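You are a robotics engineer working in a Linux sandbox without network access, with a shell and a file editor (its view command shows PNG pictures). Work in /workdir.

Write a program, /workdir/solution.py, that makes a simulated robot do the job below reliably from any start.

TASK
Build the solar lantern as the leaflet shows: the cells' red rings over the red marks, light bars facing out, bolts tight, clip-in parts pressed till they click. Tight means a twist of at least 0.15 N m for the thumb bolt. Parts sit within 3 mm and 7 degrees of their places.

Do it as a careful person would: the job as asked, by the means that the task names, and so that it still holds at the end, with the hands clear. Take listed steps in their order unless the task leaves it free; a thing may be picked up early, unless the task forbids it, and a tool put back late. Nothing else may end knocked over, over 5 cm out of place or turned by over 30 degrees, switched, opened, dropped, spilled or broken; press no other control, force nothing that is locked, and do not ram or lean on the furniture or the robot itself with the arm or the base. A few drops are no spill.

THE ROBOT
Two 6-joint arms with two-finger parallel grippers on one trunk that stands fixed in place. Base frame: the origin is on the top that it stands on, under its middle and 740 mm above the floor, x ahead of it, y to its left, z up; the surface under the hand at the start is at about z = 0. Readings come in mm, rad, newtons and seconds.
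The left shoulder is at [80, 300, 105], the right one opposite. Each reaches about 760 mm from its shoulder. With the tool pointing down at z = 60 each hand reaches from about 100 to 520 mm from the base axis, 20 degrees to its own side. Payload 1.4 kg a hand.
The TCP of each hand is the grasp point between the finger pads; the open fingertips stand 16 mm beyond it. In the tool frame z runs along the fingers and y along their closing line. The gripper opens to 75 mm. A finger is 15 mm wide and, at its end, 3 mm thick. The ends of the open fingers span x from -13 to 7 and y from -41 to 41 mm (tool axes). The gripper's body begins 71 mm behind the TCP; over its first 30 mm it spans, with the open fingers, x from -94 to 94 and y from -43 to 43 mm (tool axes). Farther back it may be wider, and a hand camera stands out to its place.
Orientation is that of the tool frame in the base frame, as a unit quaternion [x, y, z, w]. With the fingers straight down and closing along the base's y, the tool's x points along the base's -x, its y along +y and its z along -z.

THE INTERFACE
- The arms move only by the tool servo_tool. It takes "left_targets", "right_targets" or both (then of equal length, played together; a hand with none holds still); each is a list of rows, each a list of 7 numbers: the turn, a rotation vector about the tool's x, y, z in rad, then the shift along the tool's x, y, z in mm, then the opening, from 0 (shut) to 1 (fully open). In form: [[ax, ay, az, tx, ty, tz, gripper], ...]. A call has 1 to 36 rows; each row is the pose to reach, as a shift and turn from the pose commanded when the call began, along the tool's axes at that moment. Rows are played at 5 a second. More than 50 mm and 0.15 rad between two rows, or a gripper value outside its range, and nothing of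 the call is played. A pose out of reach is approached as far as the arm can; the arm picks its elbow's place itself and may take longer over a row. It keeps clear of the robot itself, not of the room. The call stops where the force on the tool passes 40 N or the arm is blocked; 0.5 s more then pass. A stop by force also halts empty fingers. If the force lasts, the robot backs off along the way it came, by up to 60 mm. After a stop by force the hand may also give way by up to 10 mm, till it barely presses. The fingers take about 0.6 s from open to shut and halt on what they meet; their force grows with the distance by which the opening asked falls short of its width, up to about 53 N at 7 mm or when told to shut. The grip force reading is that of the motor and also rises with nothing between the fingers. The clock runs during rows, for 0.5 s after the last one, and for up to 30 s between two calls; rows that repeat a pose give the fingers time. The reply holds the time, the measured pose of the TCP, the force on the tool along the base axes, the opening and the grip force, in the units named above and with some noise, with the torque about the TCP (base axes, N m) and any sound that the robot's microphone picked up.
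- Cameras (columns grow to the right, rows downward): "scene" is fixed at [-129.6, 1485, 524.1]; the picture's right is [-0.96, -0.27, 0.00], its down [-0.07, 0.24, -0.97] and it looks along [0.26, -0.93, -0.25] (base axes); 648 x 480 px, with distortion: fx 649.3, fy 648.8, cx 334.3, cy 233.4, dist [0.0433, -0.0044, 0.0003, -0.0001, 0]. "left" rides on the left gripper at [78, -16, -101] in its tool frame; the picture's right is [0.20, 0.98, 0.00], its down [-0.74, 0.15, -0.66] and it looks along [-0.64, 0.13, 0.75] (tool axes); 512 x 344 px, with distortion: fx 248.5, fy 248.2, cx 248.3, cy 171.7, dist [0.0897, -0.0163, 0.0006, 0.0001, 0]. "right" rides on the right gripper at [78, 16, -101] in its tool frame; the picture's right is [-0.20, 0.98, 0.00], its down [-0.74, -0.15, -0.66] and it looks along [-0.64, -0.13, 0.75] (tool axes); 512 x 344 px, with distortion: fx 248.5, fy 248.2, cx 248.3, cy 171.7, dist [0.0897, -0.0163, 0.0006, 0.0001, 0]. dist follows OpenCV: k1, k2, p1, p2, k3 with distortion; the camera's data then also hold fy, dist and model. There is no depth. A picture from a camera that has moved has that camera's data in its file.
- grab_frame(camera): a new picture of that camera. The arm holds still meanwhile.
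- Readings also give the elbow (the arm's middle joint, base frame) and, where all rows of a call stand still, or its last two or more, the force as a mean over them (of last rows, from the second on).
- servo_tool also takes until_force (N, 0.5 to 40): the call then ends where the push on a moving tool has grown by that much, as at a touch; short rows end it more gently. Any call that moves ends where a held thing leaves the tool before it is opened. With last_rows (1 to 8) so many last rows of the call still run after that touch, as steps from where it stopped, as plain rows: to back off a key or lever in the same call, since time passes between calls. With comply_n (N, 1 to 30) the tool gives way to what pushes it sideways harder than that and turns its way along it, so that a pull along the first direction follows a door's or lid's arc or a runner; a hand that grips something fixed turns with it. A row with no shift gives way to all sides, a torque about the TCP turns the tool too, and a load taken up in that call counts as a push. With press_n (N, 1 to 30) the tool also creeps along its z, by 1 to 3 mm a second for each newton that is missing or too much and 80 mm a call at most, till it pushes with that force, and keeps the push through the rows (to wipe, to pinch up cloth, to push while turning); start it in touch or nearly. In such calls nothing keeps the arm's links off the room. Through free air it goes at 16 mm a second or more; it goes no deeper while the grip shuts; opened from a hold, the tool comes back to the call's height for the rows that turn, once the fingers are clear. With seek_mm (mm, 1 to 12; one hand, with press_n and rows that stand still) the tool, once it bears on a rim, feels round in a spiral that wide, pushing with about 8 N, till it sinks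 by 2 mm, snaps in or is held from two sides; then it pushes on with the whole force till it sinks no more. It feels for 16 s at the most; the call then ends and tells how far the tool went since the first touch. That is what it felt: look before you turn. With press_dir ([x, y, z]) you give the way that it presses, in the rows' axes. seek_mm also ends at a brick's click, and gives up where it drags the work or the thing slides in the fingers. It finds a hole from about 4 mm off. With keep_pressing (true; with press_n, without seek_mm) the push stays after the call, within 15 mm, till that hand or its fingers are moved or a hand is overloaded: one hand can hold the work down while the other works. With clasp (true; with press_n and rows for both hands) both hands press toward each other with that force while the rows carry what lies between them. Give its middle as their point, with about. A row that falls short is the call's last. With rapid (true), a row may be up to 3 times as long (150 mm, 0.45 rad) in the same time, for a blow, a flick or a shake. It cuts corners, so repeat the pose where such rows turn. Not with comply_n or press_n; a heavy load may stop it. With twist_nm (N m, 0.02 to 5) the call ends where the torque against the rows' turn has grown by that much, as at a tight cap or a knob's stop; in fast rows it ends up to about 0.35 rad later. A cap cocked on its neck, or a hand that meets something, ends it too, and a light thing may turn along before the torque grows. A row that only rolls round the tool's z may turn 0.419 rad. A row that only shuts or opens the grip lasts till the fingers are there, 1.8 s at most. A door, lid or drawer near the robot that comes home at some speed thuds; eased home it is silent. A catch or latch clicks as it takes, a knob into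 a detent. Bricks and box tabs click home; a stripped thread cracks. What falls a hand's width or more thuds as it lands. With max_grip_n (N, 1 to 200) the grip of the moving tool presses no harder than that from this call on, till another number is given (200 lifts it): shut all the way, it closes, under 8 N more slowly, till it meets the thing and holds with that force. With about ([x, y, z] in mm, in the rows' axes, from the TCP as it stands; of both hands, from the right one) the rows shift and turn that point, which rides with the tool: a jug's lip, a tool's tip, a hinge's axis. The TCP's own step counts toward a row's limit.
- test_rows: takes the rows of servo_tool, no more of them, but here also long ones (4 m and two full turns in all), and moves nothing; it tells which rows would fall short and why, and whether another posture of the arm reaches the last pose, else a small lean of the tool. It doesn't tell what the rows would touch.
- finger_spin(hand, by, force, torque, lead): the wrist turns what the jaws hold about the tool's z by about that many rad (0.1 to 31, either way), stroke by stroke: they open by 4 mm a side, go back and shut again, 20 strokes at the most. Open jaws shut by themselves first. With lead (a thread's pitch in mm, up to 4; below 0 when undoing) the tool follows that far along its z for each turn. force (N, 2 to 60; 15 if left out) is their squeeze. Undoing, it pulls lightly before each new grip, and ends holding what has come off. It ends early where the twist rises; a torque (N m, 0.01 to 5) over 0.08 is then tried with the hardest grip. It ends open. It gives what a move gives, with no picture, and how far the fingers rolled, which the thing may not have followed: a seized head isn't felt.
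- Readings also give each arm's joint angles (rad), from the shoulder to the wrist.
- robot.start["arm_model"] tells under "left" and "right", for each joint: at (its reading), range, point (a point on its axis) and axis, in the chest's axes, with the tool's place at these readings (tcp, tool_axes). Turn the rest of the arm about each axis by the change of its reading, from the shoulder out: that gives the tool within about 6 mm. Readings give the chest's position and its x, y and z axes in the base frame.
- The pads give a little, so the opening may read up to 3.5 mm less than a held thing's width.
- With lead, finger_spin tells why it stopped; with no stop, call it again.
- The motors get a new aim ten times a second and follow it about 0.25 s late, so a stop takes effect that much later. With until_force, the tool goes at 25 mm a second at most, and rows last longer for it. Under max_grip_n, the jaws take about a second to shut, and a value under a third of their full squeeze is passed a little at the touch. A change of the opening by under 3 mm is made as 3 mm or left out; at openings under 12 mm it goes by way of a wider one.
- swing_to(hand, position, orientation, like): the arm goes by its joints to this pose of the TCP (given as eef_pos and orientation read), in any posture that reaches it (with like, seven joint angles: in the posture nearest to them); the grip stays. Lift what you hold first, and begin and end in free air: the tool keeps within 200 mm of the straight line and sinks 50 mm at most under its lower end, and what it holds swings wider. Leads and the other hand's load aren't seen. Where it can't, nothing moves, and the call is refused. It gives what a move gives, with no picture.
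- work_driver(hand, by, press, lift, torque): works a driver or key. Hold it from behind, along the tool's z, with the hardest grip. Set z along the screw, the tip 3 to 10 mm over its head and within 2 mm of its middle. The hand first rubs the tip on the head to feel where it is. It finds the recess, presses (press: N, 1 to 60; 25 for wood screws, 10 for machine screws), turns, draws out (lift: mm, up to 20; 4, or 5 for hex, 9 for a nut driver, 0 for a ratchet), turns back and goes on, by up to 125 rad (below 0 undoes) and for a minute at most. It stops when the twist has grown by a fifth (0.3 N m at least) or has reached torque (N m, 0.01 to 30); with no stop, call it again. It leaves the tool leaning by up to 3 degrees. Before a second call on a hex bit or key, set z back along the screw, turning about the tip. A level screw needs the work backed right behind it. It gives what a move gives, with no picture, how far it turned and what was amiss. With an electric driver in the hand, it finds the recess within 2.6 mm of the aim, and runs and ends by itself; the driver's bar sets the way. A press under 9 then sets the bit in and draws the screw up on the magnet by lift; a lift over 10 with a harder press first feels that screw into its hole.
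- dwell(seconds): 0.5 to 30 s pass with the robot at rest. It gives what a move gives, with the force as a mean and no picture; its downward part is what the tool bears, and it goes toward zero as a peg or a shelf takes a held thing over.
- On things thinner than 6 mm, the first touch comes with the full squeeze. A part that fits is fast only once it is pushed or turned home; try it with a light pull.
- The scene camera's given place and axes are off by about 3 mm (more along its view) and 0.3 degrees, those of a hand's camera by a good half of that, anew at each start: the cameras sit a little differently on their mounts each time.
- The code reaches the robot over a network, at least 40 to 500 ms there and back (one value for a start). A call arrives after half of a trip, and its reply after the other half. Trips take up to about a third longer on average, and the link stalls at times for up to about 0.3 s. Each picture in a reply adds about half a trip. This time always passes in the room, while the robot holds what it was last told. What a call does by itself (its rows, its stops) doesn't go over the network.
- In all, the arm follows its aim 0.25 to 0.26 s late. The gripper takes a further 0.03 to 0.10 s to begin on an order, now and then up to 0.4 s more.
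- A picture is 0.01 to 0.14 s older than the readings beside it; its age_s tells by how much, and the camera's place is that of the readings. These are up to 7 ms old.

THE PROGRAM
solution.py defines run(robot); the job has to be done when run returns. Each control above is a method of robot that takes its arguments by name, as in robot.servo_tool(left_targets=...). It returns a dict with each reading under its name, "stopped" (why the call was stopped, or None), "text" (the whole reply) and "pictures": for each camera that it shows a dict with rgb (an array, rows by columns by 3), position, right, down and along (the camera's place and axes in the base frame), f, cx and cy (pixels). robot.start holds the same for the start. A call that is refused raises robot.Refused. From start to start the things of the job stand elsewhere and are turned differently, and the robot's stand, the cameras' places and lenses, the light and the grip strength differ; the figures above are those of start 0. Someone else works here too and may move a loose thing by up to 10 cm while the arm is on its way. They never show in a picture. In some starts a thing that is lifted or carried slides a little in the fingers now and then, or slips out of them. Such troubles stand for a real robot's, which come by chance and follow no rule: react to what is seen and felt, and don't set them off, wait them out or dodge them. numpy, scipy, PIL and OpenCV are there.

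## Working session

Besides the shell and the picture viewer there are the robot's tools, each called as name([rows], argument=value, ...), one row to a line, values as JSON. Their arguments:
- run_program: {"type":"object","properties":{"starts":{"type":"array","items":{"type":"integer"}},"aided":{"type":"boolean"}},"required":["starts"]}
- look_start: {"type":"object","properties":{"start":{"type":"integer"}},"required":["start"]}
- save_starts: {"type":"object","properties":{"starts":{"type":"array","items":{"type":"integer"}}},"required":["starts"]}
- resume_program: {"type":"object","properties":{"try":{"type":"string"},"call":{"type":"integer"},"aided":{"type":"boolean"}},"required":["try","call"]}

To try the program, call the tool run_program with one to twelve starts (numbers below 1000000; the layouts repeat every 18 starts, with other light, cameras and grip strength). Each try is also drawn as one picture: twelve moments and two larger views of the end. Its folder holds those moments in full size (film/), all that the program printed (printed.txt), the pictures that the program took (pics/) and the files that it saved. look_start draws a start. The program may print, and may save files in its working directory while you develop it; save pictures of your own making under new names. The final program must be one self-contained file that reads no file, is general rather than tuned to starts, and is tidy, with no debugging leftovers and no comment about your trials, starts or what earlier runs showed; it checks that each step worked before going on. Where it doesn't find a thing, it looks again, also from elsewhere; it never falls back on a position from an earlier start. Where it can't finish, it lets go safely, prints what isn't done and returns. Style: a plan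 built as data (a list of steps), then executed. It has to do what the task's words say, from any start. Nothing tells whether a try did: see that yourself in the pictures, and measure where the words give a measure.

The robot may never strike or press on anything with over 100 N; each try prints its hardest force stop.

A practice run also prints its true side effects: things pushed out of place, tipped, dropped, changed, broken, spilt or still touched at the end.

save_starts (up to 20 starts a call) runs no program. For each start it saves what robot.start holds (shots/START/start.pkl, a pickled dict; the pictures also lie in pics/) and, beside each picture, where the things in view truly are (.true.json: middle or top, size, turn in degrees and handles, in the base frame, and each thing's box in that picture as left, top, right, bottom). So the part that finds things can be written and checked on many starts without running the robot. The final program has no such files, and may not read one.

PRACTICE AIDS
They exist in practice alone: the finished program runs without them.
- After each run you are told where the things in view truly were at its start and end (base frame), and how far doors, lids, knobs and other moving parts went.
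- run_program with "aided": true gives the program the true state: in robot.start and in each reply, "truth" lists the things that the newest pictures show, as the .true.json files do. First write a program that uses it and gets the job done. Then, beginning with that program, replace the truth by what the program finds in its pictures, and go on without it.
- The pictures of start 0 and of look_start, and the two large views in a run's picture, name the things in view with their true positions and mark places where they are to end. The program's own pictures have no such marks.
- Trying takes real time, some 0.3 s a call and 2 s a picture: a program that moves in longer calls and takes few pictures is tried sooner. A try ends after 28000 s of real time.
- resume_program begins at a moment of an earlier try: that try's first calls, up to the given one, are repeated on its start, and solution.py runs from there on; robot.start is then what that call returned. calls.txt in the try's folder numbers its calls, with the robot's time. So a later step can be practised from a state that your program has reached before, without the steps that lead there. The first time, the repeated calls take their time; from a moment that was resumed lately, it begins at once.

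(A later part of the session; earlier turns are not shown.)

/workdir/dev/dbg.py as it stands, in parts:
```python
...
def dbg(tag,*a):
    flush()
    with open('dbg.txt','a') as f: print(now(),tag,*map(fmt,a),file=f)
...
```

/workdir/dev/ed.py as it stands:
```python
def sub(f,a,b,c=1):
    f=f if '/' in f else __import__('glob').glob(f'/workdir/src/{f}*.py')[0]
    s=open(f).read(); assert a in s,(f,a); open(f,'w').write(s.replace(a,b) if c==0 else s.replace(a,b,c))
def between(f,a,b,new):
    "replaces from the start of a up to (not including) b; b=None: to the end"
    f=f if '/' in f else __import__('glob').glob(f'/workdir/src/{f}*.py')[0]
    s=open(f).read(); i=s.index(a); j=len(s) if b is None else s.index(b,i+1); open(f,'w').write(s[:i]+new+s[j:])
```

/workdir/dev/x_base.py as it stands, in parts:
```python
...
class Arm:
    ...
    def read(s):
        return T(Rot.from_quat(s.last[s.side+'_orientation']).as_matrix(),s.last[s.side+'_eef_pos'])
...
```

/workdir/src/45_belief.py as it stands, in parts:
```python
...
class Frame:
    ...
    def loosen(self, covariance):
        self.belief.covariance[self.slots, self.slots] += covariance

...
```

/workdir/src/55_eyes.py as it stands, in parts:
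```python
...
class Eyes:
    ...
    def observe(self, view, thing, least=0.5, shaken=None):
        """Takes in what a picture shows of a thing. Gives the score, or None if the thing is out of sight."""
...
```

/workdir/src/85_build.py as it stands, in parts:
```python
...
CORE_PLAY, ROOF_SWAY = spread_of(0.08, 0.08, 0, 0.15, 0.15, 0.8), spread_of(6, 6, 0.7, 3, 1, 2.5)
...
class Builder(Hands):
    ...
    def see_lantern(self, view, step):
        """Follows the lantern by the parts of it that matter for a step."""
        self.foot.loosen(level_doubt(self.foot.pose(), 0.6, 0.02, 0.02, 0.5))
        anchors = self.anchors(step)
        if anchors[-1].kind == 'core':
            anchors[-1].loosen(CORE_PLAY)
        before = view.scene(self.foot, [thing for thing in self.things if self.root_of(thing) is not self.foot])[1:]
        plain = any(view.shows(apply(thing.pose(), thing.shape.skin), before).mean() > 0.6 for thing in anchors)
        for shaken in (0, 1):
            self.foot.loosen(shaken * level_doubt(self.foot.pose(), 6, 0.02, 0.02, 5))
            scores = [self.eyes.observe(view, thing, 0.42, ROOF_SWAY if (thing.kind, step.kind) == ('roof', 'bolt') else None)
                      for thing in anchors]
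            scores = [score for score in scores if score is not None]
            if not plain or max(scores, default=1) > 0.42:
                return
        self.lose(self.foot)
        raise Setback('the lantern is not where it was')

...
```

run_program(starts=[90,93,94,96,99,100,101,103,107,112], aided=true)

```text
start 90: the program ran to its end; ended at 1256 s after 661 calls; force stops 0; side effects: none; picture: runs/051_start90/film.png
truly, at the start (base frame, mm): lantern foot middle [282.0, 14.0, 10.0], turned 174.0 degrees; dimmer board middle [207.0, 176.0, 37.0], turned -122.0 degrees; lantern deck middle [415.0, 238.0, 20.0], turned -84.0 degrees; lamp core middle [410.0, 117.0, 19.0], turned -119.0 degrees; light bar middle [373.0, -101.0, 29.0], turned -95.0 degrees; light bar middle [369.0, -143.0, 29.0], turned -95.0 degrees; light bar middle [365.0, -185.0, 29.0], turned -95.0 degrees; light bar middle [361.0, -227.0, 29.0], turned -95.0 degrees; lantern globe middle [196.0, -213.0, 37.0], turned -172.0 degrees; mirror disc middle [206.0, -87.0, 9.0], turned -91.0 degrees; lantern pillar middle [452.0, -160.0, 54.0], turned -83.0 degrees; lantern pillar middle [459.0, -208.0, 54.0], turned -83.0 degrees; lantern roof middle [501.0, 213.0, 8.0], turned -92.0 degrees; lantern cell middle [235.0, 248.0, 16.0], turned -122.0 degrees; lantern cell middle [265.0, 229.0, 16.0], turned 58.0 degrees; dimmer knob middle [149.0, 37.0, 8.0], turned -57.0 degrees
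truly, at the end (base frame, mm): lantern foot middle [340.0, 28.0, 10.0], turned 161.0 degrees; lantern deck middle [340.0, 28.0, 35.0], turned 161.0 degrees; lamp core middle [340.0, 29.0, 59.0], turned -109.0 degrees; light bar middle [343.0, 39.0, 70.0], turned 162.0 degrees; light bar middle [330.0, 32.0, 70.0], turned -109.0 degrees; lantern globe middle [340.0, 28.0, 72.0], turned -73.0 degrees; mirror disc middle [340.0, 28.0, 109.0], turned -74.0 degrees; lantern pillar middle [397.0, 9.0, 79.0], turned -34.0 degrees; lantern pillar middle [283.0, 48.0, 79.0], turned -34.0 degrees; lantern roof middle [340.0, 28.0, 126.0], turned -19.0 degrees; dimmer knob middle [304.0, 41.0, 44.0], turned -20.0 degrees; port stopper middle [376.0, 16.0, 37.0], turned -18.0 degrees; thumb bolt middle [397.0, 9.0, 82.0], turned -52.0 degrees; thumb bolt middle [284.0, 48.0, 82.0], turned -20.0 degrees; wide solar panel middle [306.0, 204.0, 22.0], turned -122.0 degrees; lantern handle middle [446.0, -59.0, 7.0], turned -97.0 degrees
py", line 3403, in do
    Screwing(self, step).run()
    ~~~~~~~~~~~~~~~~~~~~~~~~^^
  File "solution.py", line 3126, in run
    self.look()
    ~~~~~~~~~^^
  File "solution.py", line 3076, in look
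    self.builder.see_lantern(view, self.step)
    ~~~~~~~~~~~~~~~~~~~~~~~~^^^^^^^^^^^^^^^^^
  File "solution.py", line 3184, in see_lantern
    scores = [self.eyes.observe(view, thing, 0.42, ROOF_SWAY if (thing.kind, step.kind) == ('roof', 'bolt') else None)
                                                                             ^^^^^^^^^
AttributeError: 'Tighten' object has no attribute 'kind'

start 93: the program ran to its end; ended at 1209 s after 660 calls; force stops 0; side effects: none; picture: runs/051_start93/film.png
truly, at the start (base frame, mm): lantern foot middle [328.0, -99.0, 10.0], turned -167.0 degrees; dimmer board middle [257.0, 109.0, 37.0], turned -92.0 degrees; lantern deck middle [412.0, 170.0, 20.0], turned -88.0 degrees; lamp core middle [190.0, -77.0, 19.0], turned -72.0 degrees; light bar middle [336.0, -197.0, 29.0], turned -97.0 degrees; light bar middle [332.0, -239.0, 29.0], turned -97.0 degrees; light bar middle [327.0, -281.0, 29.0], turned -97.0 degrees; light bar middle [322.0, -322.0, 29.0], turned -97.0 degrees; lantern globe middle [333.0, -410.0, 37.0], turned 34.0 degrees; mirror disc middle [456.0, -4.0, 9.0], turned -53.0 degrees; lantern pillar middle [482.0, -216.0, 54.0], turned -95.0 degrees; lantern pillar middle [477.0, -264.0, 54.0], turned -95.0 degrees; lantern roof middle [505.0, 133.0, 8.0], turned -89.0 degrees; lantern cell middle [246.0, 185.0, 16.0], turned -92.0 degrees; lantern cell middle [282.0, 184.0, 16.0], turned 88.0 degrees; dimmer knob middle [189.0, 5.0, 8.0], turned 141.0 degrees
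truly, at the end (base frame, mm): lantern foot middle [291.0, -43.0, 10.0], turned -39.0 degrees; lantern deck middle [291.0, -43.0, 35.0], turned -40.0 degrees; lamp core middle [291.0, -43.0, 59.0], turned -39.0 degrees; light bar middle [284.0, -51.0, 70.0], turned -39.0 degrees; light bar middle [297.0, -34.0, 70.0], turned 140.0 degrees; light bar middle [282.0, -36.0, 70.0], turned -130.0 degrees; lantern globe middle [291.0, -42.0, 72.0], turned 110.0 degrees; mirror disc middle [292.0, -42.0, 109.0], turned 90.0 degrees; lantern pillar middle [245.0, -5.0, 79.0], turned -55.0 degrees; lantern pillar middle [337.0, -81.0, 79.0], turned 80.0 degrees; lantern roof middle [291.0, -43.0, 126.0], turned -39.0 degrees; dimmer knob middle [321.0, -66.0, 44.0], turned -14.0 degrees; port stopper middle [262.0, -19.0, 37.0], turned 140.0 degrees; thumb bolt middle [244.0, -5.0, 82.0], turned -28.0 degrees; thumb bolt middle [337.0, -81.0, 82.0], turned -49.0 degrees; wide solar panel middle [330.0, 183.0, 22.0], turned -92.0 degrees
lamp core: the core does not lie in the fingers as planned; trying again
py", line 3403, in do
    Screwing(self, step).run()
    ~~~~~~~~~~~~~~~~~~~~~~~~^^
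  File "solution.py", line 3126, in run
    self.look()
    ~~~~~~~~~^^
  File "solution.py", line 3076, in look
    self.builder.see_lantern(view, self.step)
    ~~~~~~~~~~~~~~~~~~~~~~~~^^^^^^^^^^^^^^^^^
  File "solution.py", line 3184, in see_lantern
    scores = [self.eyes.observe(view, thing, 0.42, ROOF_SWAY if (thing.kind, step.kind) == ('roof', 'bolt') else None)
                                                                             ^^^^^^^^^
AttributeError: 'Tighten' object has no attribute 'kind'

start 94: the program ran to its end; ended at 1110 s after 621 calls; force stops 0; side effects: none; picture: runs/051_start94/film.png
truly, at the start (base frame, mm): lantern foot middle [308.0, -71.0, 10.0], turned -28.0 degrees; dimmer board middle [217.0, 139.0, 37.0], turned -122.0 degrees; lantern deck middle [428.0, 118.0, 20.0], turned -92.0 degrees; lamp core middle [217.0, -223.0, 19.0], turned 69.0 degrees; light bar middle [370.0, -186.0, 29.0], turned -90.0 degrees; light bar middle [369.0, -228.0, 29.0], turned -90.0 degrees; light bar middle [369.0, -270.0, 29.0], turned -90.0 degrees; light bar middle [369.0, -312.0, 29.0], turned -90.0 degrees; lantern globe middle [97.0, -119.0, 37.0], turned -162.0 degrees; lantern pillar middle [478.0, -142.0, 54.0], turned -90.0 degrees; lantern pillar middle [477.0, -190.0, 54.0], turned -90.0 degrees; lantern roof middle [509.0, 105.0, 8.0], turned -90.0 degrees; lantern cell middle [246.0, 211.0, 16.0], turned -122.0 degrees; lantern cell middle [276.0, 192.0, 16.0], turned 58.0 degrees; dimmer knob middle [453.0, -350.0, 8.0], turned 58.0 degrees; port stopper middle [445.0, 245.0, 6.0], turned 37.0 degrees
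truly, at the end (base frame, mm): lantern foot middle [308.0, -70.0, 10.0], turned -28.0 degrees; lantern deck middle [308.0, -70.0, 35.0], turned -28.0 degrees; lamp core middle [308.0, -70.0, 59.0], turned 152.0 degrees; light bar middle [303.0, -80.0, 70.0], turned -28.0 degrees; light bar middle [298.0, -65.0, 70.0], turned -117.0 degrees; lantern globe middle [308.0, -70.0, 72.0], turned -129.0 degrees; mirror disc middle [308.0, -70.0, 109.0], turned 156.0 degrees; lantern pillar middle [255.0, -42.0, 79.0], turned -58.0 degrees; lantern pillar middle [360.0, -98.0, 79.0], turned -178.0 degrees; lantern roof middle [308.0, -70.0, 126.0], turned -28.0 degrees; dimmer knob middle [341.0, -88.0, 44.0], turned -122.0 degrees; port stopper middle [274.0, -52.0, 37.0], turned 152.0 degrees; thumb bolt middle [255.0, -42.0, 82.0], turned -58.0 degrees; thumb bolt middle [361.0, -98.0, 82.0], turned -59.0 degrees; wide solar panel middle [317.0, 167.0, 22.0], turned -122.0 degrees; lantern handle middle [451.0, -30.0, 7.0], turned 173.0 degrees
py", line 3403, in do
    Screwing(self, step).run()
    ~~~~~~~~~~~~~~~~~~~~~~~~^^
  File "solution.py", line 3126, in run
    self.look()
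    ~~~~~~~~~^^
  File "solution.py", line 3076, in look
    self.builder.see_lantern(view, self.step)
    ~~~~~~~~~~~~~~~~~~~~~~~~^^^^^^^^^^^^^^^^^
  File "solution.py", line 3184, in see_lantern
    scores = [self.eyes.observe(view, thing, 0.42, ROOF_SWAY if (thing.kind, step.kind) == ('roof', 'bolt') else None)
                                                                             ^^^^^^^^^
AttributeError: 'Tighten' object has no attribute 'kind'

start 96: the program ran to its end; ended at 1290 s after 700 calls; force stops 0; side effects: none; picture: runs/051_start96/film.png
truly, at the start (base frame, mm): lantern foot middle [319.0, -64.0, 10.0], turned -124.0 degrees; dimmer board middle [265.0, 94.0, 37.0], turned -90.0 degrees; lantern deck middle [427.0, 146.0, 20.0], turned -93.0 degrees; lamp core middle [405.0, -405.0, 19.0], turned 68.0 degrees; light bar middle [398.0, -187.0, 29.0], turned -99.0 degrees; light bar middle [391.0, -228.0, 29.0], turned -99.0 degrees; light bar middle [384.0, -270.0, 29.0], turned -99.0 degrees; light bar middle [377.0, -311.0, 29.0], turned -99.0 degrees; lantern globe middle [204.0, -92.0, 37.0], turned -7.0 degrees; mirror disc middle [237.0, -203.0, 9.0], turned -4.0 degrees; lantern pillar middle [481.0, -191.0, 54.0], turned -95.0 degrees; lantern pillar middle [477.0, -239.0, 54.0], turned -95.0 degrees; lantern roof middle [505.0, 91.0, 8.0], turned -89.0 degrees; lantern cell middle [251.0, 170.0, 16.0], turned -90.0 degrees; lantern cell middle [287.0, 170.0, 16.0], turned 90.0 degrees; dimmer knob middle [316.0, -206.0, 8.0], turned 25.0 degrees
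truly, at the end (base frame, mm): lantern foot middle [350.0, -77.0, 10.0], turned 160.0 degrees; lantern deck middle [350.0, -77.0, 35.0], turned 160.0 degrees; lamp core middle [350.0, -77.0, 59.0], turned 70.0 degrees; light bar middle [353.0, -67.0, 70.0], turned 160.0 degrees; light bar middle [339.0, -74.0, 70.0], turned -110.0 degrees; light bar middle [360.0, -81.0, 70.0], turned 69.0 degrees; lantern globe middle [350.0, -77.0, 72.0], turned 3.0 degrees; mirror disc middle [350.0, -77.0, 109.0], turned -99.0 degrees; lantern pillar middle [406.0, -98.0, 79.0], turned -111.0 degrees; lantern pillar middle [294.0, -56.0, 79.0], turned -51.0 degrees; lantern roof middle [350.0, -77.0, 126.0], turned -20.0 degrees; dimmer knob middle [314.0, -64.0, 44.0], turned 0.0 degrees; thumb bolt middle [406.0, -97.0, 82.0], turned -65.0 degrees; thumb bolt middle [294.0, -56.0, 82.0], turned -35.0 degrees; wide solar panel middle [335.0, 170.0, 22.0], turned -90.0 degrees; lantern handle middle [126.0, 27.0, 7.0], turned -131.0 degrees
py", line 3403, in do
    Screwing(self, step).run()
    ~~~~~~~~~~~~~~~~~~~~~~~~^^
  File "solution.py", line 3126, in run
    self.look()
    ~~~~~~~~~^^
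  File "solution.py", line 3076, in look
    self.builder.see_lantern(view, self.step)
    ~~~~~~~~~~~~~~~~~~~~~~~~^^^^^^^^^^^^^^^^^
  File "solution.py", line 3184, in see_lantern
    scores = [self.eyes.observe(view, thing, 0.42, ROOF_SWAY if (thing.kind, step.kind) == ('roof', 'bolt') else None)
                                                                             ^^^^^^^^^
AttributeError: 'Tighten' object has no attribute 'kind'

start 99: the program ran to its end; ended at 1323 s after 704 calls; force stops 0; side effects: none; picture: runs/051_start99/film.png
truly, at the start (base frame, mm): lantern foot middle [365.0, 296.0, 10.0], turned 157.0 degrees; dimmer board middle [265.0, 494.0, 37.0], turned -90.0 degrees; lantern deck middle [416.0, 613.0, 20.0], turned -82.0 degrees; lamp core middle [173.0, 419.0, 19.0], turned -19.0 degrees; light bar middle [322.0, 132.0, 29.0], turned -64.0 degrees; light bar middle [340.0, 94.0, 29.0], turned -64.0 degrees; light bar middle [359.0, 56.0, 29.0], turned -64.0 degrees; lantern globe middle [136.0, 41.0, 37.0], turned 23.0 degrees; lantern pillar middle [458.0, 192.0, 54.0], turned -92.0 degrees; lantern pillar middle [456.0, 144.0, 54.0], turned -92.0 degrees; lantern roof middle [558.0, 497.0, 8.0], turned -70.0 degrees; lantern cell middle [251.0, 570.0, 16.0], turned -90.0 degrees; lantern cell middle [287.0, 570.0, 16.0], turned 90.0 degrees; port stopper middle [282.0, 687.0, 6.0], turned -110.0 degrees; thumb bolt middle [455.0, 93.0, 74.0], turned -92.0 degrees; thumb bolt middle [454.0, 41.0, 74.0], turned -92.0 degrees
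truly, at the end (base frame, mm): lantern foot middle [254.0, 228.0, 10.0], turned 161.0 degrees; lantern deck middle [254.0, 227.0, 35.0], turned 161.0 degrees; lamp core middle [254.0, 227.0, 59.0], turned -109.0 degrees; light bar middle [257.0, 237.0, 70.0], turned 161.0 degrees; light bar middle [244.0, 231.0, 70.0], turned -109.0 degrees; lantern globe middle [254.0, 227.0, 72.0], turned 68.0 degrees; mirror disc middle [253.0, 227.0, 109.0], turned 117.0 degrees; lantern pillar middle [310.0, 208.0, 79.0], turned -93.0 degrees; lantern pillar middle [197.0, 247.0, 79.0], turned 11.0 degrees; lantern roof middle [254.0, 227.0, 126.0], turned 161.0 degrees; dimmer knob middle [218.0, 240.0, 44.0], turned -30.0 degrees; thumb bolt middle [310.0, 208.0, 82.0], turned -78.0 degrees; thumb bolt middle [197.0, 248.0, 82.0], turned -64.0 degrees; wide solar panel middle [335.0, 569.0, 22.0], turned -90.0 degrees; lantern handle middle [123.0, 562.0, 7.0], turned -166.0 degrees; light bar holder middle [349.0, 76.0, 9.0], turned -64.0 degrees
py", line 3403, in do
    Screwing(self, step).run()
    ~~~~~~~~~~~~~~~~~~~~~~~~^^
  File "solution.py", line 3126, in run
    self.look()
    ~~~~~~~~~^^
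  File "solution.py", line 3076, in look
    self.builder.see_lantern(view, self.step)
    ~~~~~~~~~~~~~~~~~~~~~~~~^^^^^^^^^^^^^^^^^
  File "solution.py", line 3184, in see_lantern
    scores = [self.eyes.observe(view, thing, 0.42, ROOF_SWAY if (thing.kind, step.kind) == ('roof', 'bolt') else None)
                                                                             ^^^^^^^^^
AttributeError: 'Tighten' object has no attribute 'kind'

start 100: the program ran to its end; ended at 1346 s after 663 calls; force stops 0; side effects: none; picture: runs/051_start100/film.png
truly, at the start (base frame, mm): lantern foot middle [376.0, 58.0, 10.0], turned -86.0 degrees; dimmer board middle [196.0, 151.0, 37.0], turned -78.0 degrees; lantern deck middle [399.0, 229.0, 20.0], turned -75.0 degrees; lamp core middle [492.0, -270.0, 19.0], turned 143.0 degrees; light bar middle [412.0, -148.0, 29.0], turned -94.0 degrees; light bar middle [409.0, -190.0, 29.0], turned -94.0 degrees; light bar middle [406.0, -232.0, 29.0], turned -94.0 degrees; light bar middle [403.0, -274.0, 29.0], turned -94.0 degrees; lantern globe middle [483.0, 66.0, 37.0], turned -102.0 degrees; mirror disc middle [279.0, -81.0, 9.0], turned 126.0 degrees; lantern pillar middle [500.0, -51.0, 54.0], turned -91.0 degrees; lantern pillar middle [500.0, -99.0, 54.0], turned -91.0 degrees; lantern roof middle [510.0, 188.0, 8.0], turned -92.0 degrees; lantern cell middle [167.0, 222.0, 16.0], turned -78.0 degrees; lantern cell middle [203.0, 230.0, 16.0], turned 102.0 degrees; dimmer knob middle [276.0, -153.0, 8.0], turned 15.0 degrees
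truly, at the end (base frame, mm): lantern foot middle [313.0, 23.0, 10.0], turned 161.0 degrees; lantern deck middle [313.0, 23.0, 35.0], turned 161.0 degrees; lamp core middle [313.0, 24.0, 59.0], turned -19.0 degrees; light bar middle [317.0, 34.0, 70.0], turned 161.0 degrees; light bar middle [303.0, 28.0, 70.0], turned -109.0 degrees; light bar middle [309.0, 14.0, 70.0], turned -19.0 degrees; lantern globe middle [313.0, 24.0, 72.0], turned -93.0 degrees; mirror disc middle [313.0, 24.0, 109.0], turned 163.0 degrees; lantern pillar middle [370.0, 4.0, 79.0], turned -32.0 degrees; lantern pillar middle [256.0, 43.0, 79.0], turned -48.0 degrees; lantern roof middle [313.0, 23.0, 126.0], turned -19.0 degrees; dimmer knob middle [277.0, 36.0, 44.0], turned -146.0 degrees; port stopper middle [349.0, 11.0, 37.0], turned 161.0 degrees; thumb bolt middle [370.0, 4.0, 82.0], turned -64.0 degrees; thumb bolt middle [256.0, 43.0, 82.0], turned -49.0 degrees; wide solar panel middle [249.0, 239.0, 22.0], turned -78.0 degrees
standing the foot: the foot slipped out of the fingers; trying again
py", line 3403, in do
    Screwing(self, step).run()
    ~~~~~~~~~~~~~~~~~~~~~~~~^^
  File "solution.py", line 3126, in run
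    self.look()
    ~~~~~~~~~^^
  File "solution.py", line 3076, in look
    self.builder.see_lantern(view, self.step)
    ~~~~~~~~~~~~~~~~~~~~~~~~^^^^^^^^^^^^^^^^^
  File "solution.py", line 3184, in see_lantern
    scores = [self.eyes.observe(view, thing, 0.42, ROOF_SWAY if (thing.kind, step.kind) == ('roof', 'bolt') else None)
                                                                             ^^^^^^^^^
AttributeError: 'Tighten' object has no attribute 'kind'

start 101: the program ran to its end; ended at 1300 s after 670 calls; force stops 0; side effects: none; picture: runs/051_start101/film.png
truly, at the start (base frame, mm): lantern foot middle [290.0, 21.0, 10.0], turned 1.0 degrees; dimmer board middle [265.0, 206.0, 37.0], turned -87.0 degrees; lantern deck middle [422.0, 198.0, 20.0], turned -90.0 degrees; lamp core middle [415.0, 85.0, 19.0], turned -52.0 degrees; light bar middle [337.0, -159.0, 29.0], turned -90.0 degrees; light bar middle [336.0, -201.0, 29.0], turned -90.0 degrees; light bar middle [336.0, -243.0, 29.0], turned -90.0 degrees; light bar middle [336.0, -285.0, 29.0], turned -90.0 degrees; lantern globe middle [106.0, -71.0, 37.0], turned 133.0 degrees; mirror disc middle [186.0, -317.0, 9.0], turned -113.0 degrees; lantern pillar middle [447.0, -80.0, 54.0], turned -84.0 degrees; lantern pillar middle [452.0, -128.0, 54.0], turned -84.0 degrees; lantern roof middle [507.0, 214.0, 8.0], turned -92.0 degrees; lantern cell middle [247.0, 281.0, 16.0], turned -87.0 degrees; lantern cell middle [283.0, 283.0, 16.0], turned 93.0 degrees; dimmer knob middle [382.0, -55.0, 8.0], turned -15.0 degrees
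truly, at the end (base frame, mm): lantern foot middle [289.0, 20.0, 10.0], turned 0.0 degrees; lantern deck middle [289.0, 20.0, 35.0], turned 0.0 degrees; lamp core middle [289.0, 20.0, 59.0], turned -92.0 degrees; lantern globe middle [289.0, 20.0, 72.0], turned -42.0 degrees; lantern pillar middle [228.0, 19.0, 79.0], turned -60.0 degrees; lantern roof middle [289.0, 20.0, 126.0], turned 1.0 degrees; port stopper middle [251.0, 20.0, 37.0], turned 179.0 degrees; thumb bolt middle [229.0, 19.0, 82.0], turned -44.0 degrees; thumb bolt middle [349.0, 20.0, 82.0], turned -46.0 degrees; wide solar panel middle [331.0, 285.0, 22.0], turned -87.0 degrees; lantern handle middle [229.0, -147.0, 7.0], turned -97.0 degrees; green torch shell middle [358.0, -401.0, 11.0], turned -2.0 degrees; torch cell middle [423.0, -497.0, 18.0], turned 90.0 degrees; light bar holder middle [336.0, -222.0, 9.0], turned -90.0 degrees; lantern parts holder middle [295.0, 232.0, 10.0], turned -87.0 degrees; narrow solar panel middle [469.0, -497.0, 24.0], turned -90.0 degrees
py", line 3403, in do
    Screwing(self, step).run()
    ~~~~~~~~~~~~~~~~~~~~~~~~^^
  File "solution.py", line 3126, in run
    self.look()
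    ~~~~~~~~~^^
  File "solution.py", line 3076, in look
    self.builder.see_lantern(view, self.step)
    ~~~~~~~~~~~~~~~~~~~~~~~~^^^^^^^^^^^^^^^^^
  File "solution.py", line 3184, in see_lantern
    scores = [self.eyes.observe(view, thing, 0.42, ROOF_SWAY if (thing.kind, step.kind) == ('roof', 'bolt') else None)
                                                                             ^^^^^^^^^
AttributeError: 'Tighten' object has no attribute 'kind'

start 103: the program ran to its end; ended at 1422 s after 635 calls; force stops 0; side effects: none; picture: runs/051_start103/film.png
truly, at the start (base frame, mm): lantern foot middle [275.0, 298.0, 10.0], turned -97.0 degrees; dimmer board middle [220.0, 474.0, 37.0], turned -91.0 degrees; lantern deck middle [376.0, 469.0, 20.0], turned -92.0 degrees; lamp core middle [141.0, 108.0, 19.0], turned -8.0 degrees; light bar middle [307.0, 113.0, 29.0], turned -88.0 degrees; light bar middle [308.0, 72.0, 29.0], turned -88.0 degrees; light bar middle [310.0, 30.0, 29.0], turned -88.0 degrees; light bar middle [311.0, -12.0, 29.0], turned -88.0 degrees; lantern globe middle [171.0, 207.0, 37.0], turned -83.0 degrees; mirror disc middle [130.0, -29.0, 9.0], turned -23.0 degrees; lantern pillar middle [429.0, 207.0, 54.0], turned -86.0 degrees; lantern pillar middle [432.0, 159.0, 54.0], turned -86.0 degrees; lantern roof middle [453.0, 442.0, 8.0], turned -92.0 degrees; dimmer knob middle [174.0, 357.0, 8.0], turned 76.0 degrees; port stopper middle [247.0, 184.0, 6.0], turned -180.0 degrees; thumb bolt middle [437.0, 109.0, 74.0], turned -86.0 degrees
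truly, at the end (base frame, mm): lantern foot middle [207.0, 82.0, 10.0], turned -123.0 degrees; lantern deck middle [207.0, 82.0, 35.0], turned -123.0 degrees; lamp core middle [207.0, 82.0, 59.0], turned -122.0 degrees; light bar middle [198.0, 87.0, 70.0], turned -122.0 degrees; lantern globe middle [207.0, 82.0, 72.0], turned -129.0 degrees; lantern pillar middle [240.0, 133.0, 79.0], turned -108.0 degrees; lantern pillar middle [174.0, 32.0, 79.0], turned -122.0 degrees; lantern roof middle [207.0, 82.0, 126.0], turned 57.0 degrees; dimmer knob middle [186.0, 50.0, 44.0], turned 43.0 degrees; port stopper middle [228.0, 114.0, 37.0], turned 58.0 degrees; thumb bolt middle [240.0, 132.0, 82.0], turned -108.0 degrees; thumb bolt middle [174.0, 32.0, 82.0], turned -121.0 degrees; wide solar panel middle [291.0, 549.0, 22.0], turned -91.0 degrees; lantern handle middle [20.0, 440.0, 7.0], turned -159.0 degrees; light bar holder middle [309.0, 50.0, 9.0], turned -88.0 degrees; reflector cup middle [409.0, -376.0, 38.0], turned -90.0 degrees
roof: the roof is not where it was; trying again
py", line 3403, in do
    Screwing(self, step).run()
    ~~~~~~~~~~~~~~~~~~~~~~~~^^
  File "solution.py", line 3126, in run
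    self.look()
    ~~~~~~~~~^^
  File "solution.py", line 3076, in look
    self.builder.see_lantern(view, self.step)
    ~~~~~~~~~~~~~~~~~~~~~~~~^^^^^^^^^^^^^^^^^
  File "solution.py", line 3184, in see_lantern
    scores = [self.eyes.observe(view, thing, 0.42, ROOF_SWAY if (thing.kind, step.kind) == ('roof', 'bolt') else None)
                                                                             ^^^^^^^^^
AttributeError: 'Tighten' object has no attribute 'kind'

start 107: the program ran to its end; ended at 1216 s after 685 calls; force stops 0; side effects: none; picture: runs/051_start107/film.png
truly, at the start (base frame, mm): lantern foot middle [201.0, -207.0, 10.0], turned -10.0 degrees; lantern deck middle [454.0, 147.0, 20.0], turned -72.0 degrees; lamp core middle [419.0, -80.0, 19.0], turned -97.0 degrees; light bar middle [332.0, -235.0, 29.0], turned -85.0 degrees; light bar middle [335.0, -277.0, 29.0], turned -85.0 degrees; light bar middle [338.0, -319.0, 29.0], turned -85.0 degrees; light bar middle [342.0, -361.0, 29.0], turned -85.0 degrees; lantern globe middle [320.0, -93.0, 37.0], turned -108.0 degrees; mirror disc middle [205.0, -114.0, 9.0], turned 180.0 degrees; lantern pillar middle [457.0, -200.0, 54.0], turned -91.0 degrees; lantern pillar middle [456.0, -248.0, 54.0], turned -91.0 degrees; lantern roof middle [488.0, -76.0, 8.0], turned -92.0 degrees; lantern cell middle [251.0, 170.0, 16.0], turned -90.0 degrees; lantern cell middle [287.0, 170.0, 16.0], turned 90.0 degrees; dimmer knob middle [258.0, -66.0, 8.0], turned -113.0 degrees; port stopper middle [146.0, -88.0, 6.0], turned 79.0 degrees
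truly, at the end (base frame, mm): lantern foot middle [306.0, -173.0, 10.0], turned 2.0 degrees; lantern deck middle [306.0, -172.0, 35.0], turned 2.0 degrees; lamp core middle [306.0, -173.0, 59.0], turned -178.0 degrees; light bar middle [295.0, -173.0, 70.0], turned -88.0 degrees; light bar middle [305.0, -162.0, 70.0], turned -178.0 degrees; light bar middle [317.0, -172.0, 70.0], turned 92.0 degrees; lantern globe middle [306.0, -173.0, 72.0], turned -146.0 degrees; mirror disc middle [306.0, -173.0, 109.0], turned -131.0 degrees; lantern pillar middle [246.0, -174.0, 79.0], turned -102.0 degrees; lantern pillar middle [366.0, -171.0, 79.0], turned -164.0 degrees; lantern roof middle [306.0, -172.0, 126.0], turned -178.0 degrees; port stopper middle [268.0, -174.0, 37.0], turned -178.0 degrees; thumb bolt middle [246.0, -174.0, 82.0], turned -59.0 degrees; thumb bolt middle [366.0, -171.0, 82.0], turned -57.0 degrees; wide solar panel middle [335.0, 170.0, 22.0], turned -90.0 degrees; lantern handle middle [373.0, 311.0, 7.0], turned -132.0 degrees
light bar 1: the bar does not lie in the fingers as planned; trying again
light bar 1: the bar does not lie in the fingers as planned; trying again
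py", line 3403, in do
    Screwing(self, step).run()
    ~~~~~~~~~~~~~~~~~~~~~~~~^^
  File "solution.py", line 3126, in run
    self.look()
    ~~~~~~~~~^^
  File "solution.py", line 3076, in look
    self.builder.see_lantern(view, self.step)
    ~~~~~~~~~~~~~~~~~~~~~~~~^^^^^^^^^^^^^^^^^
  File "solution.py", line 3184, in see_lantern
    scores = [self.eyes.observe(view, thing, 0.42, ROOF_SWAY if (thing.kind, step.kind) == ('roof', 'bolt') else None)
                                                                             ^^^^^^^^^
AttributeError: 'Tighten' object has no attribute 'kind'

start 112: the program ran to its end; ended at 1370 s after 695 calls; force stops 0; side effects: none; picture: runs/051_start112/film.png
truly, at the start (base frame, mm): lantern foot middle [308.0, -71.0, 10.0], turned -28.0 degrees; dimmer board middle [217.0, 139.0, 37.0], turned -122.0 degrees; lantern deck middle [428.0, 118.0, 20.0], turned -92.0 degrees; lamp core middle [217.0, -223.0, 19.0], turned 69.0 degrees; light bar middle [370.0, -186.0, 29.0], turned -90.0 degrees; light bar middle [369.0, -228.0, 29.0], turned -90.0 degrees; light bar middle [369.0, -270.0, 29.0], turned -90.0 degrees; light bar middle [369.0, -312.0, 29.0], turned -90.0 degrees; lantern globe middle [97.0, -119.0, 37.0], turned -162.0 degrees; lantern pillar middle [478.0, -142.0, 54.0], turned -90.0 degrees; lantern pillar middle [477.0, -190.0, 54.0], turned -90.0 degrees; lantern roof middle [509.0, 105.0, 8.0], turned -90.0 degrees; lantern cell middle [246.0, 211.0, 16.0], turned -122.0 degrees; lantern cell middle [276.0, 192.0, 16.0], turned 58.0 degrees; dimmer knob middle [453.0, -350.0, 8.0], turned 58.0 degrees; port stopper middle [445.0, 245.0, 6.0], turned 37.0 degrees
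truly, at the end (base frame, mm): lantern foot middle [291.0, -80.0, 10.0], turned 0.0 degrees; lantern deck middle [291.0, -79.0, 35.0], turned 0.0 degrees; lamp core middle [291.0, -79.0, 59.0], turned 0.0 degrees; light bar middle [290.0, -90.0, 70.0], turned 0.0 degrees; light bar middle [301.0, -79.0, 70.0], turned 90.0 degrees; light bar middle [291.0, -68.0, 70.0], turned -180.0 degrees; light bar middle [279.0, -79.0, 70.0], turned -90.0 degrees; lantern globe middle [291.0, -79.0, 72.0], turned -132.0 degrees; mirror disc middle [291.0, -80.0, 109.0], turned 93.0 degrees; lantern pillar middle [231.0, -79.0, 79.0], turned -90.0 degrees; lantern pillar middle [351.0, -79.0, 79.0], turned -150.0 degrees; lantern roof middle [291.0, -79.0, 126.0], turned 0.0 degrees; dimmer knob middle [329.0, -79.0, 44.0], turned 121.0 degrees; port stopper middle [253.0, -79.0, 37.0], turned -179.0 degrees; thumb bolt middle [231.0, -80.0, 82.0], turned -61.0 degrees; thumb bolt middle [351.0, -80.0, 82.0], turned -46.0 degrees
py", line 3403, in do
    Screwing(self, step).run()
    ~~~~~~~~~~~~~~~~~~~~~~~~^^
  File "solution.py", line 3126, in run
    self.look()
    ~~~~~~~~~^^
  File "solution.py", line 3076, in look
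    self.builder.see_lantern(view, self.step)
    ~~~~~~~~~~~~~~~~~~~~~~~~^^^^^^^^^^^^^^^^^
  File "solution.py", line 3184, in see_lantern
    scores = [self.eyes.observe(view, thing, 0.42, ROOF_SWAY if (thing.kind, step.kind) == ('roof', 'bolt') else None)
                                                                             ^^^^^^^^^
AttributeError: 'Tighten' object has no attribute 'kind'
```

```bash
cd /workdir; python3 - <<'P'
exec(open('dev/ed.py').read())
sub('85','''            scores = [self.eyes.observe(view, thing, 0.42, ROOF_SWAY if (thing.kind, step.kind) == ('roof', 'bolt') else None)
                      for thing in anchors]
''','''            scores = [self.eyes.observe(view, thing, 0.42, sway if thing.kind == 'roof' else None) for thing in anchors]
''')
sub('85','''        for shaken in (0, 1):
            self.foot.loosen(shaken''','''        sway = ROOF_SWAY if isinstance(step, Step) and step.kind == 'bolt' else None
        for shaken in (0, 1):
            self.foot.loosen(shaken''')
P
python3 - <<'P'
import glob,re
for d in sorted(glob.glob('runs/051_*')):
    L=open(d+'/dbg.txt').read().split('\n')
    step=None; out={}
    for l in L:
        if m:=re.search('STATE before (.*) t=',l): step=m[1]
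        if step and step.startswith('thumb bolt'):
            o=out.setdefault(step[-1],[])
            if m:=re.search(r'insert doubt (\S+)',l): o.append('d'+m[1])
            if m:=re.search(r'peck .* -> \[(.*?)\]',l): v=m[1].split(); o.append(f'({v[0]},{v[1]}:{v[2]})')
            if 'felt' in l: o.append('F')
            if 'SETBACK' in l: o.append('S')
            if m:=re.search(r'roof 0\.\d+ (\[.*?\])',l): o.append('R'+m[1]) if max(abs(float(x)) for x in m[1][1:-1].split()[:2])>2.5 and 0 else None
    print(d[-3:],' | '.join(' '.join(v) for v in out.values()))
P
grep -h "SETBACK\|leant\|MISSED" runs/051_*/dbg.txt | cut -c1-160; head -30 dev/dry.py
```

```text
100 d0.72 (1.1,-1.3:-0.7) | d0.72 (1.,-0.5:2.2)
101 d0.59 (0.4,-0.6:0.3) | d0.66 (0.5,2.2:-0.3)
103 d0.53 (0.2,1.3:-0.4) | d0.62 (0.9,3.2:119.9) (-2.1,1.5:0.)
107 d0.60 (1.3,0.1:-0.3) | d0.93 (1.5,-2.1:1.9)
112 d0.56 (1.7,1.:0.2) | d0.70 (0.4,0.4:120.8) (-0.4,0.8:120.7) (1.7,-0.5:120.9) (1.8,-2.:0.1)
t90 d0.71 (-0.1,3.1:122.4) (-2.6,2.:122.4) (1.1,1.9:0.6) | d0.57 (0.5,-2.:0.)
t93 d0.55 (2.6,1.:1.9) | d0.54 (0.7,-1.2:2.4)
t94 d0.55 (0.9,1.2:-0.5) | d0.70 (0.,2.4:-0.5)
t96 d0.72 (-0.4,4.2:-0.) | d0.67 (0.8,3.2:120.8) (-0.4,2.5:121.2) (1.8,0.9:-0.4)
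t99 d0.68 (0.3,3.1:121.2) (0.9,1.5:121.4) (-0.3,2.5:-0.2) | d3.40 (-0.3,-0.2:-2.5)
47 SETBACK the foot slipped out of the fingers
139 MISSED stopper no truth
499 MISSED roof true [408.0, 515.0, 8.0] yaw -99.0 tilt 0 (belief [448.9 451.7  8. ] 89) on foot [-473.6 -46.6  8. ]
499 SETBACK the roof is not where it was
351 SETBACK the bar does not lie in the fingers as planned
357 SETBACK the bar does not lie in the fingers as planned
294 SETBACK the core does not lie in the fingers as planned
109 MISSED deck true [441.0, 538.0, 20.0] yaw -83.0 tilt 0 (belief [427.4 613.3 19.8] -82) on foot [-76.2 -353.  20. ]
"""plans a whole build offline: python3 dev/dry.py layouts... [j=jitter seed]"""
exec(open('/workdir/dev/all.py').read())
LOG=[]
def note(*a): LOG.append(' '.join(map(fmt,a)))
def mock():
    def follow(s,path,opening=None,free=True,**o):
        if opening is not None: s.opening=opening; s.width=s.width if s.held else opening
        s.joints=s.aim=np.array(path[-1]); s.linkage.set(s.joints); return True
    Arm.follow=follow; Arm.play=lambda *a,**k:True; Arm.home_on=lambda *a,**k:None; Arm.anchor=lambda s:None
    def grip(s,o,f=200): s.opening=s.width=o
    Arm.grip=grip
    def close_on(part,move): move.arm.width=move.width; move.arm.opening=0; return True
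    Hands.close_on=staticmethod(close_on)
    Bench.snap=lambda s,arm:'view'; Eyes.observe=lambda *a,**k:0.8
    for c,n in ((Builder,'see_lantern'),(Hands,'see_held'),(Hands,'check_on'),(Hands,'see_lying'),(Hands,'came_along'),(Bench,'read_details'),(Fitting,'feel'),(Screwing,'look')): setattr(c,n,lambda *a,**k:False)
    def secure(s):
        if s.step.clip and s.move.place.extra>0.7*s.step.clip:
            c=s.builder.plan_touch(apply(s.part.pose(),s.part.shape.high*EZ))[0]
            if c==np.inf: note('NO POKE',s.step.name)
        s.part.put(s.host,s.seat,IN_SEAT)
    Fitting.secure=secure; Fitting.doubt=lambda s:0.5; Fitting.astray=lambda s:False
    def lower(s,aside,lowest): s.arm.slide_to(s.tool(max(s.move.place.extra,0))); return 0
    Fitting.lower=lower; Fitting.hover=lambda s:s.lower(0,0)
    Screwing.sweep=lambda s:False; Screwing.tighten=lambda s:True
    def locate(s,t):
        t.lay(t.pose(),1,1); return True
    Bench.locate=locate
    wrap_(Bench,'travel',None,lambda c,r,s,arm,*a,**k:r or note('NO TRAVEL',arm))
    wrap_(Bench,'view_of',None,lambda c,r,s,arm,*a,**k:r or note('noview',arm))
    wrap_(Hands,'take',lambda s,p,m:note(f'{p.kind[:5]}:{m.arm.side[0]}{m.cost:.0f}'))
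```

```bash
cd /workdir; cp -r src bak/src_052; dev/mk.sh; wc solution.py; python -c "import ast;ast.parse(open('solution.py').read())"; grep -n "ROOF_SWAY" solution.py; cat dev/mk.sh; diff -r bak/src_041 src
```

```text
  3476  21236 177767 solution.py
3142:CORE_PLAY, ROOF_SWAY = spread_of(0.08, 0.08, 0, 0.15, 0.15, 0.8), spread_of(6, 6, 0.7, 3, 1, 2.5)
3182:        sway = ROOF_SWAY if isinstance(step, Step) and step.kind == 'bolt' else None
#!/bin/bash
# builds solution.py from src and the given dev files
cd /workdir; python3 - "$@" <<'P'
import glob,sys
open('solution.py','w').write('\n\n'.join(open(f).read() for f in sorted(glob.glob('src/*.py'))+['dev/'+a+'.py' for a in sys.argv[1:]]))
P
python3 -m py_compile solution.py
diff -r bak/src_041/83_fitting.py src/83_fitting.py
4a5,8
> # A part bears on something once so many strokes in a row (halts) have taken it down by less than least. It is then lifted
> # for the next try, whose aim makes up for a share of how far it went aside.
> Touch = namedtuple('Touch', 'stroke least halts lift share')
> FIRM, LIGHT = Touch(8.5, 5, 1, 2.5, 0.2), Touch(3, 1.4, 2, 4, 0)
16,17c20,21
<         self.host = builder.placed[step.host][0]
<         self.seat = inv(self.host.pose()) @ self.goal()
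---
>         self.host, host_seat = builder.placed[step.host]
>         self.seat = inv(host_seat) @ builder.seat_of(step) @ self.twin
75a80,89
>     def touch_at(self, height):
>         """The loose roof sways on its pillars under a bolt that is pressed on it, till the bolt is well inside."""
>         return LIGHT if self.step.kind == 'bolt' and height > self.step.entry - 14 else FIRM
> 
>     def draw_roof_back(self):
>         """From now on the bolt is aimed at where its hole should be, and takes a roof that has swayed along."""
>         deck, seat = self.host.homes[-1]
>         if norm((self.host.local - seat)[:2, 3]) > 1.5:
>             self.host.put(deck, seat, IN_SEAT)
> 
78c92
<         height = self.offset()[2]
---
>         height, halts = self.offset()[2], 0
80c94,97
<             self.arm.slide_to(self.tool(max(height - 8.5, lowest - (3.5 if self.aloft else 5)), aside), 2.2, free=False)
---
>             touch = self.touch_at(height)
>             if self.step.kind == 'bolt' and height < self.step.entry - 7:
>                 self.draw_roof_back()
>             self.arm.slide_to(self.tool(max(height - touch.stroke, lowest - (3.5 if self.aloft else 5)), aside), 2.2, free=False)
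82c99,100
<             if height <= lowest or height > before - 5:
---
>             halts = halts + 1 if height > before - touch.least else 0
>             if height <= lowest or halts >= touch.halts:
118c136,137
<             arm.slide_to(self.tool(caught + 2.5, aside), 3)
---
>             touch = self.touch_at(caught)
>             arm.slide_to(self.tool(caught + touch.lift, aside), 3)
121c140,142
<             arm.home_on(self.tool(caught + 2.5, aside), 0.6, 1)
---
>             elif count and touch is LIGHT:
>                 self.sight(self.builder.snap(arm.other))
>             arm.home_on(self.tool(caught + touch.lift, aside), 0.6, 1)
123c144
<             drift = 0.6 * drift + 0.2 * (self.offset()[:2] - aside)
---
>             drift = 0.6 * drift + touch.share * (self.offset()[:2] - aside)
diff -r bak/src_041/85_build.py src/85_build.py
3c3
< CORE_PLAY = spread_of(0.08, 0.08, 0, 0.15, 0.15, 0.8)
---
> CORE_PLAY, ROOF_SWAY = spread_of(0.08, 0.08, 0, 0.15, 0.15, 0.8), spread_of(6, 6, 0.7, 3, 1, 2.5)
23a24
>         """Where a part is to go. A bolt goes straight down from its hole, however the loose roof leans."""
25c26,29
<         return host.pose() @ inv(seat) @ self.seat_of(step)
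---
>         goal = host.pose() @ inv(seat) @ self.seat_of(step)
>         if step.kind == 'bolt':
>             return raised(pose(self.foot.pose()[:3, :3], apply(goal, step.entry * EZ)), -step.entry)
>         return goal
38a43
>         sway = ROOF_SWAY if isinstance(step, Step) and step.kind == 'bolt' else None
41c46,47
<             scores = [score for thing in anchors for score in [self.eyes.observe(view, thing, 0.42)] if score is not None]
---
>             scores = [self.eyes.observe(view, thing, 0.42, sway if thing.kind == 'roof' else None) for thing in anchors]
>             scores = [score for score in scores if score is not None]
```

```bash
cd /workdir; sed -n 1,110p src/85_build.py; grep -n "see_lantern" solution.py
```

```text
# ---------------------------------------------------------------- the build

CORE_PLAY, ROOF_SWAY = spread_of(0.08, 0.08, 0, 0.15, 0.15, 0.8), spread_of(6, 6, 0.7, 3, 1, 2.5)
TALL_KINDS = ('bar', 'pillar', 'bolt', 'handle')  # they cannot be left standing on the bench


class Builder(Hands):
    def __init__(self, robot):
        super().__init__(robot)
        self.foot = self.one('foot')
        self.placed = {'foot': (self.foot, UPRIGHT)}
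        self.setbacks, self.begun = Counter(), {}

    def lose(self, thing):
        super().lose(thing)
        self.placed = {name: entry for name, entry in self.placed.items() if entry[0] is not thing or thing is self.foot}

    def seat_of(self, step):
        """A cell is turned so that its ring comes over the mark in its pocket."""
        turned = step.kind == 'cell' and any(x < CELL_X and y == step.seat[1, 3] for x, y in self.marks)
        return step.seat @ HALF_TURN if turned else step.seat

    def goal(self, step):
        """Where a part is to go. A bolt goes straight down from its hole, however the loose roof leans."""
        host, seat = self.placed[step.host]
        goal = host.pose() @ inv(seat) @ self.seat_of(step)
        if step.kind == 'bolt':
            return raised(pose(self.foot.pose()[:3, :3], apply(goal, step.entry * EZ)), -step.entry)
        return goal

    def anchors(self, step):
        names = dict.fromkeys(['foot', 'deck', 'roof', step.host])
        return [self.placed[name][0] for name in names if name in self.placed and self.placed[name][0].kind != 'bolt']

    def see_lantern(self, view, step):
        """Follows the lantern by the parts of it that matter for a step."""
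        self.foot.loosen(level_doubt(self.foot.pose(), 0.6, 0.02, 0.02, 0.5))
        anchors = self.anchors(step)
        if anchors[-1].kind == 'core':
            anchors[-1].loosen(CORE_PLAY)
        before = view.scene(self.foot, [thing for thing in self.things if self.root_of(thing) is not self.foot])[1:]
        plain = any(view.shows(apply(thing.pose(), thing.shape.skin), before).mean() > 0.6 for thing in anchors)
        sway = ROOF_SWAY if isinstance(step, Step) and step.kind == 'bolt' else None
        for shaken in (0, 1):
            self.foot.loosen(shaken * level_doubt(self.foot.pose(), 6, 0.02, 0.02, 5))
            scores = [self.eyes.observe(view, thing, 0.42, sway if thing.kind == 'roof' else None) for thing in anchors]
            scores = [score for score in scores if score is not None]
            if not plain or max(scores, default=1) > 0.42:
                return
        self.lose(self.foot)
        raise Setback('the lantern is not where it was')

    def rate_sites(self, steps):
        """Poses for the foot, with the costs of doing the steps there."""
        lantern = self.family(self.foot)
        places = [(x, y) for x in range(150, 431, 28) for y in range(-180, 331, 34)]
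        sites, costs = free_spots(self.room(*lantern), self.foot.shape, UPRIGHT, places, range(0, 360, 20))
        keep = np.argsort(costs + norm(sites[:, :2, 3] - (230, 0)) / 40)[:360]
        sites, costs = np.r_[[self.foot.pose()], sites[keep]], np.r_[0, costs[keep]]
        spans = cdist(sites[:, :2, 3], [arm.base[:2, 3] for arm in self.arms])
        costs += (np.maximum(200 - spans, 0) / 4 + np.maximum(spans - 520, 0) / 12).sum(1)
        scene = [(thing.shape, inv(self.foot.pose()) @ thing.pose()) for thing in lantern]
        gone = list(lantern)
        for step in (step for step in steps if isinstance(step, Step)):
            part = next((thing for thing in self.things if thing.kind == step.kind and thing not in gone), None)
            gone.append(part)
            if part.known and step.kind not in ('knob', 'core', 'globe', 'disc', 'pillar'):
                grasps, least = some_grasps(step.kind), np.inf
                pick = Pick(self.room(*gone), step.kind, part.pose(), self.lift_of(part))
                for arm in self.arms:
                    picks = end_costs(pick, arm, grasps)
                    if step.kind in ('stopper', 'handle'):
                        rest = lying(part.shape, LAYS.get(step.kind, part.looks.rests)[0])
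                        picks = np.minimum(picks, REGRASP + table_grasps(arm, step.kind, grasps, rest))
                    if step.kind != 'stopper':
                        picks = np.minimum(picks, HANDOVER)
                    least = np.minimum(least, spot_costs(arm, step.kind, grasps, grasps.cost + picks, sites, self.seat_of(step),
                                                         scene, step.entry + 12, min(step.drop, 16)))
                costs = costs + np.minimum(least, 40)
            scene = scene + [(part.shape, step.seat)]
        return sites, costs

    def set_down(self, part, goal):
        """Moves a part to another place on the bench."""
        place = Place(self.room(*self.family(part)), part.kind, [goal], 22, 0)
        move = plan_move(self.arms, grasps_of(part.kind), self.pick_of(part), place)
        if not move:
            return False
        self.take(part, move)
        self.lay_down(move)
        return True

    def lay_down(self, move):
        arm, part = move.arm, move.arm.held
        goal = move.place.tool @ inv(move.hold)
        goal = goal @ nearest_twin(part.kind, goal, move.place.tool @ part.local)
        if not self.travel(arm, arm.joints_for(raised(goal @ inv(part.local), 22))):
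            raise Setback(f'no way to lay the {part.kind} down')
        self.see_held(self.snap(arm), part)
        arm.slide_to(raised(goal @ inv(part.local), 4), 6)
        arm.slide_to(raised(goal @ inv(part.local), -1.5), 2, free=False)
        part.lay(settled(part.shape, part.pose()), 2, 3)
        part.tried = []
        self.let_go(arm, move.place.opening, move.back)
        self.see_lying(self.snap(arm), part)

    def put_aside(self, arm):
        """Lays what a hand holds on a free spot of the bench, in a way that its grip allows."""
        part, room = arm.held, self.room(*self.family(arm.held))
        ways = [*LAYS.get(part.kind, ()), *part.looks.rests, UPRIGHT]
2842:            builder.see_lantern(each, self.step)
2981:                    builder.see_lantern(view, self.step)
3076:        self.builder.see_lantern(view, self.step)
3174:    def see_lantern(self, view, step):
```

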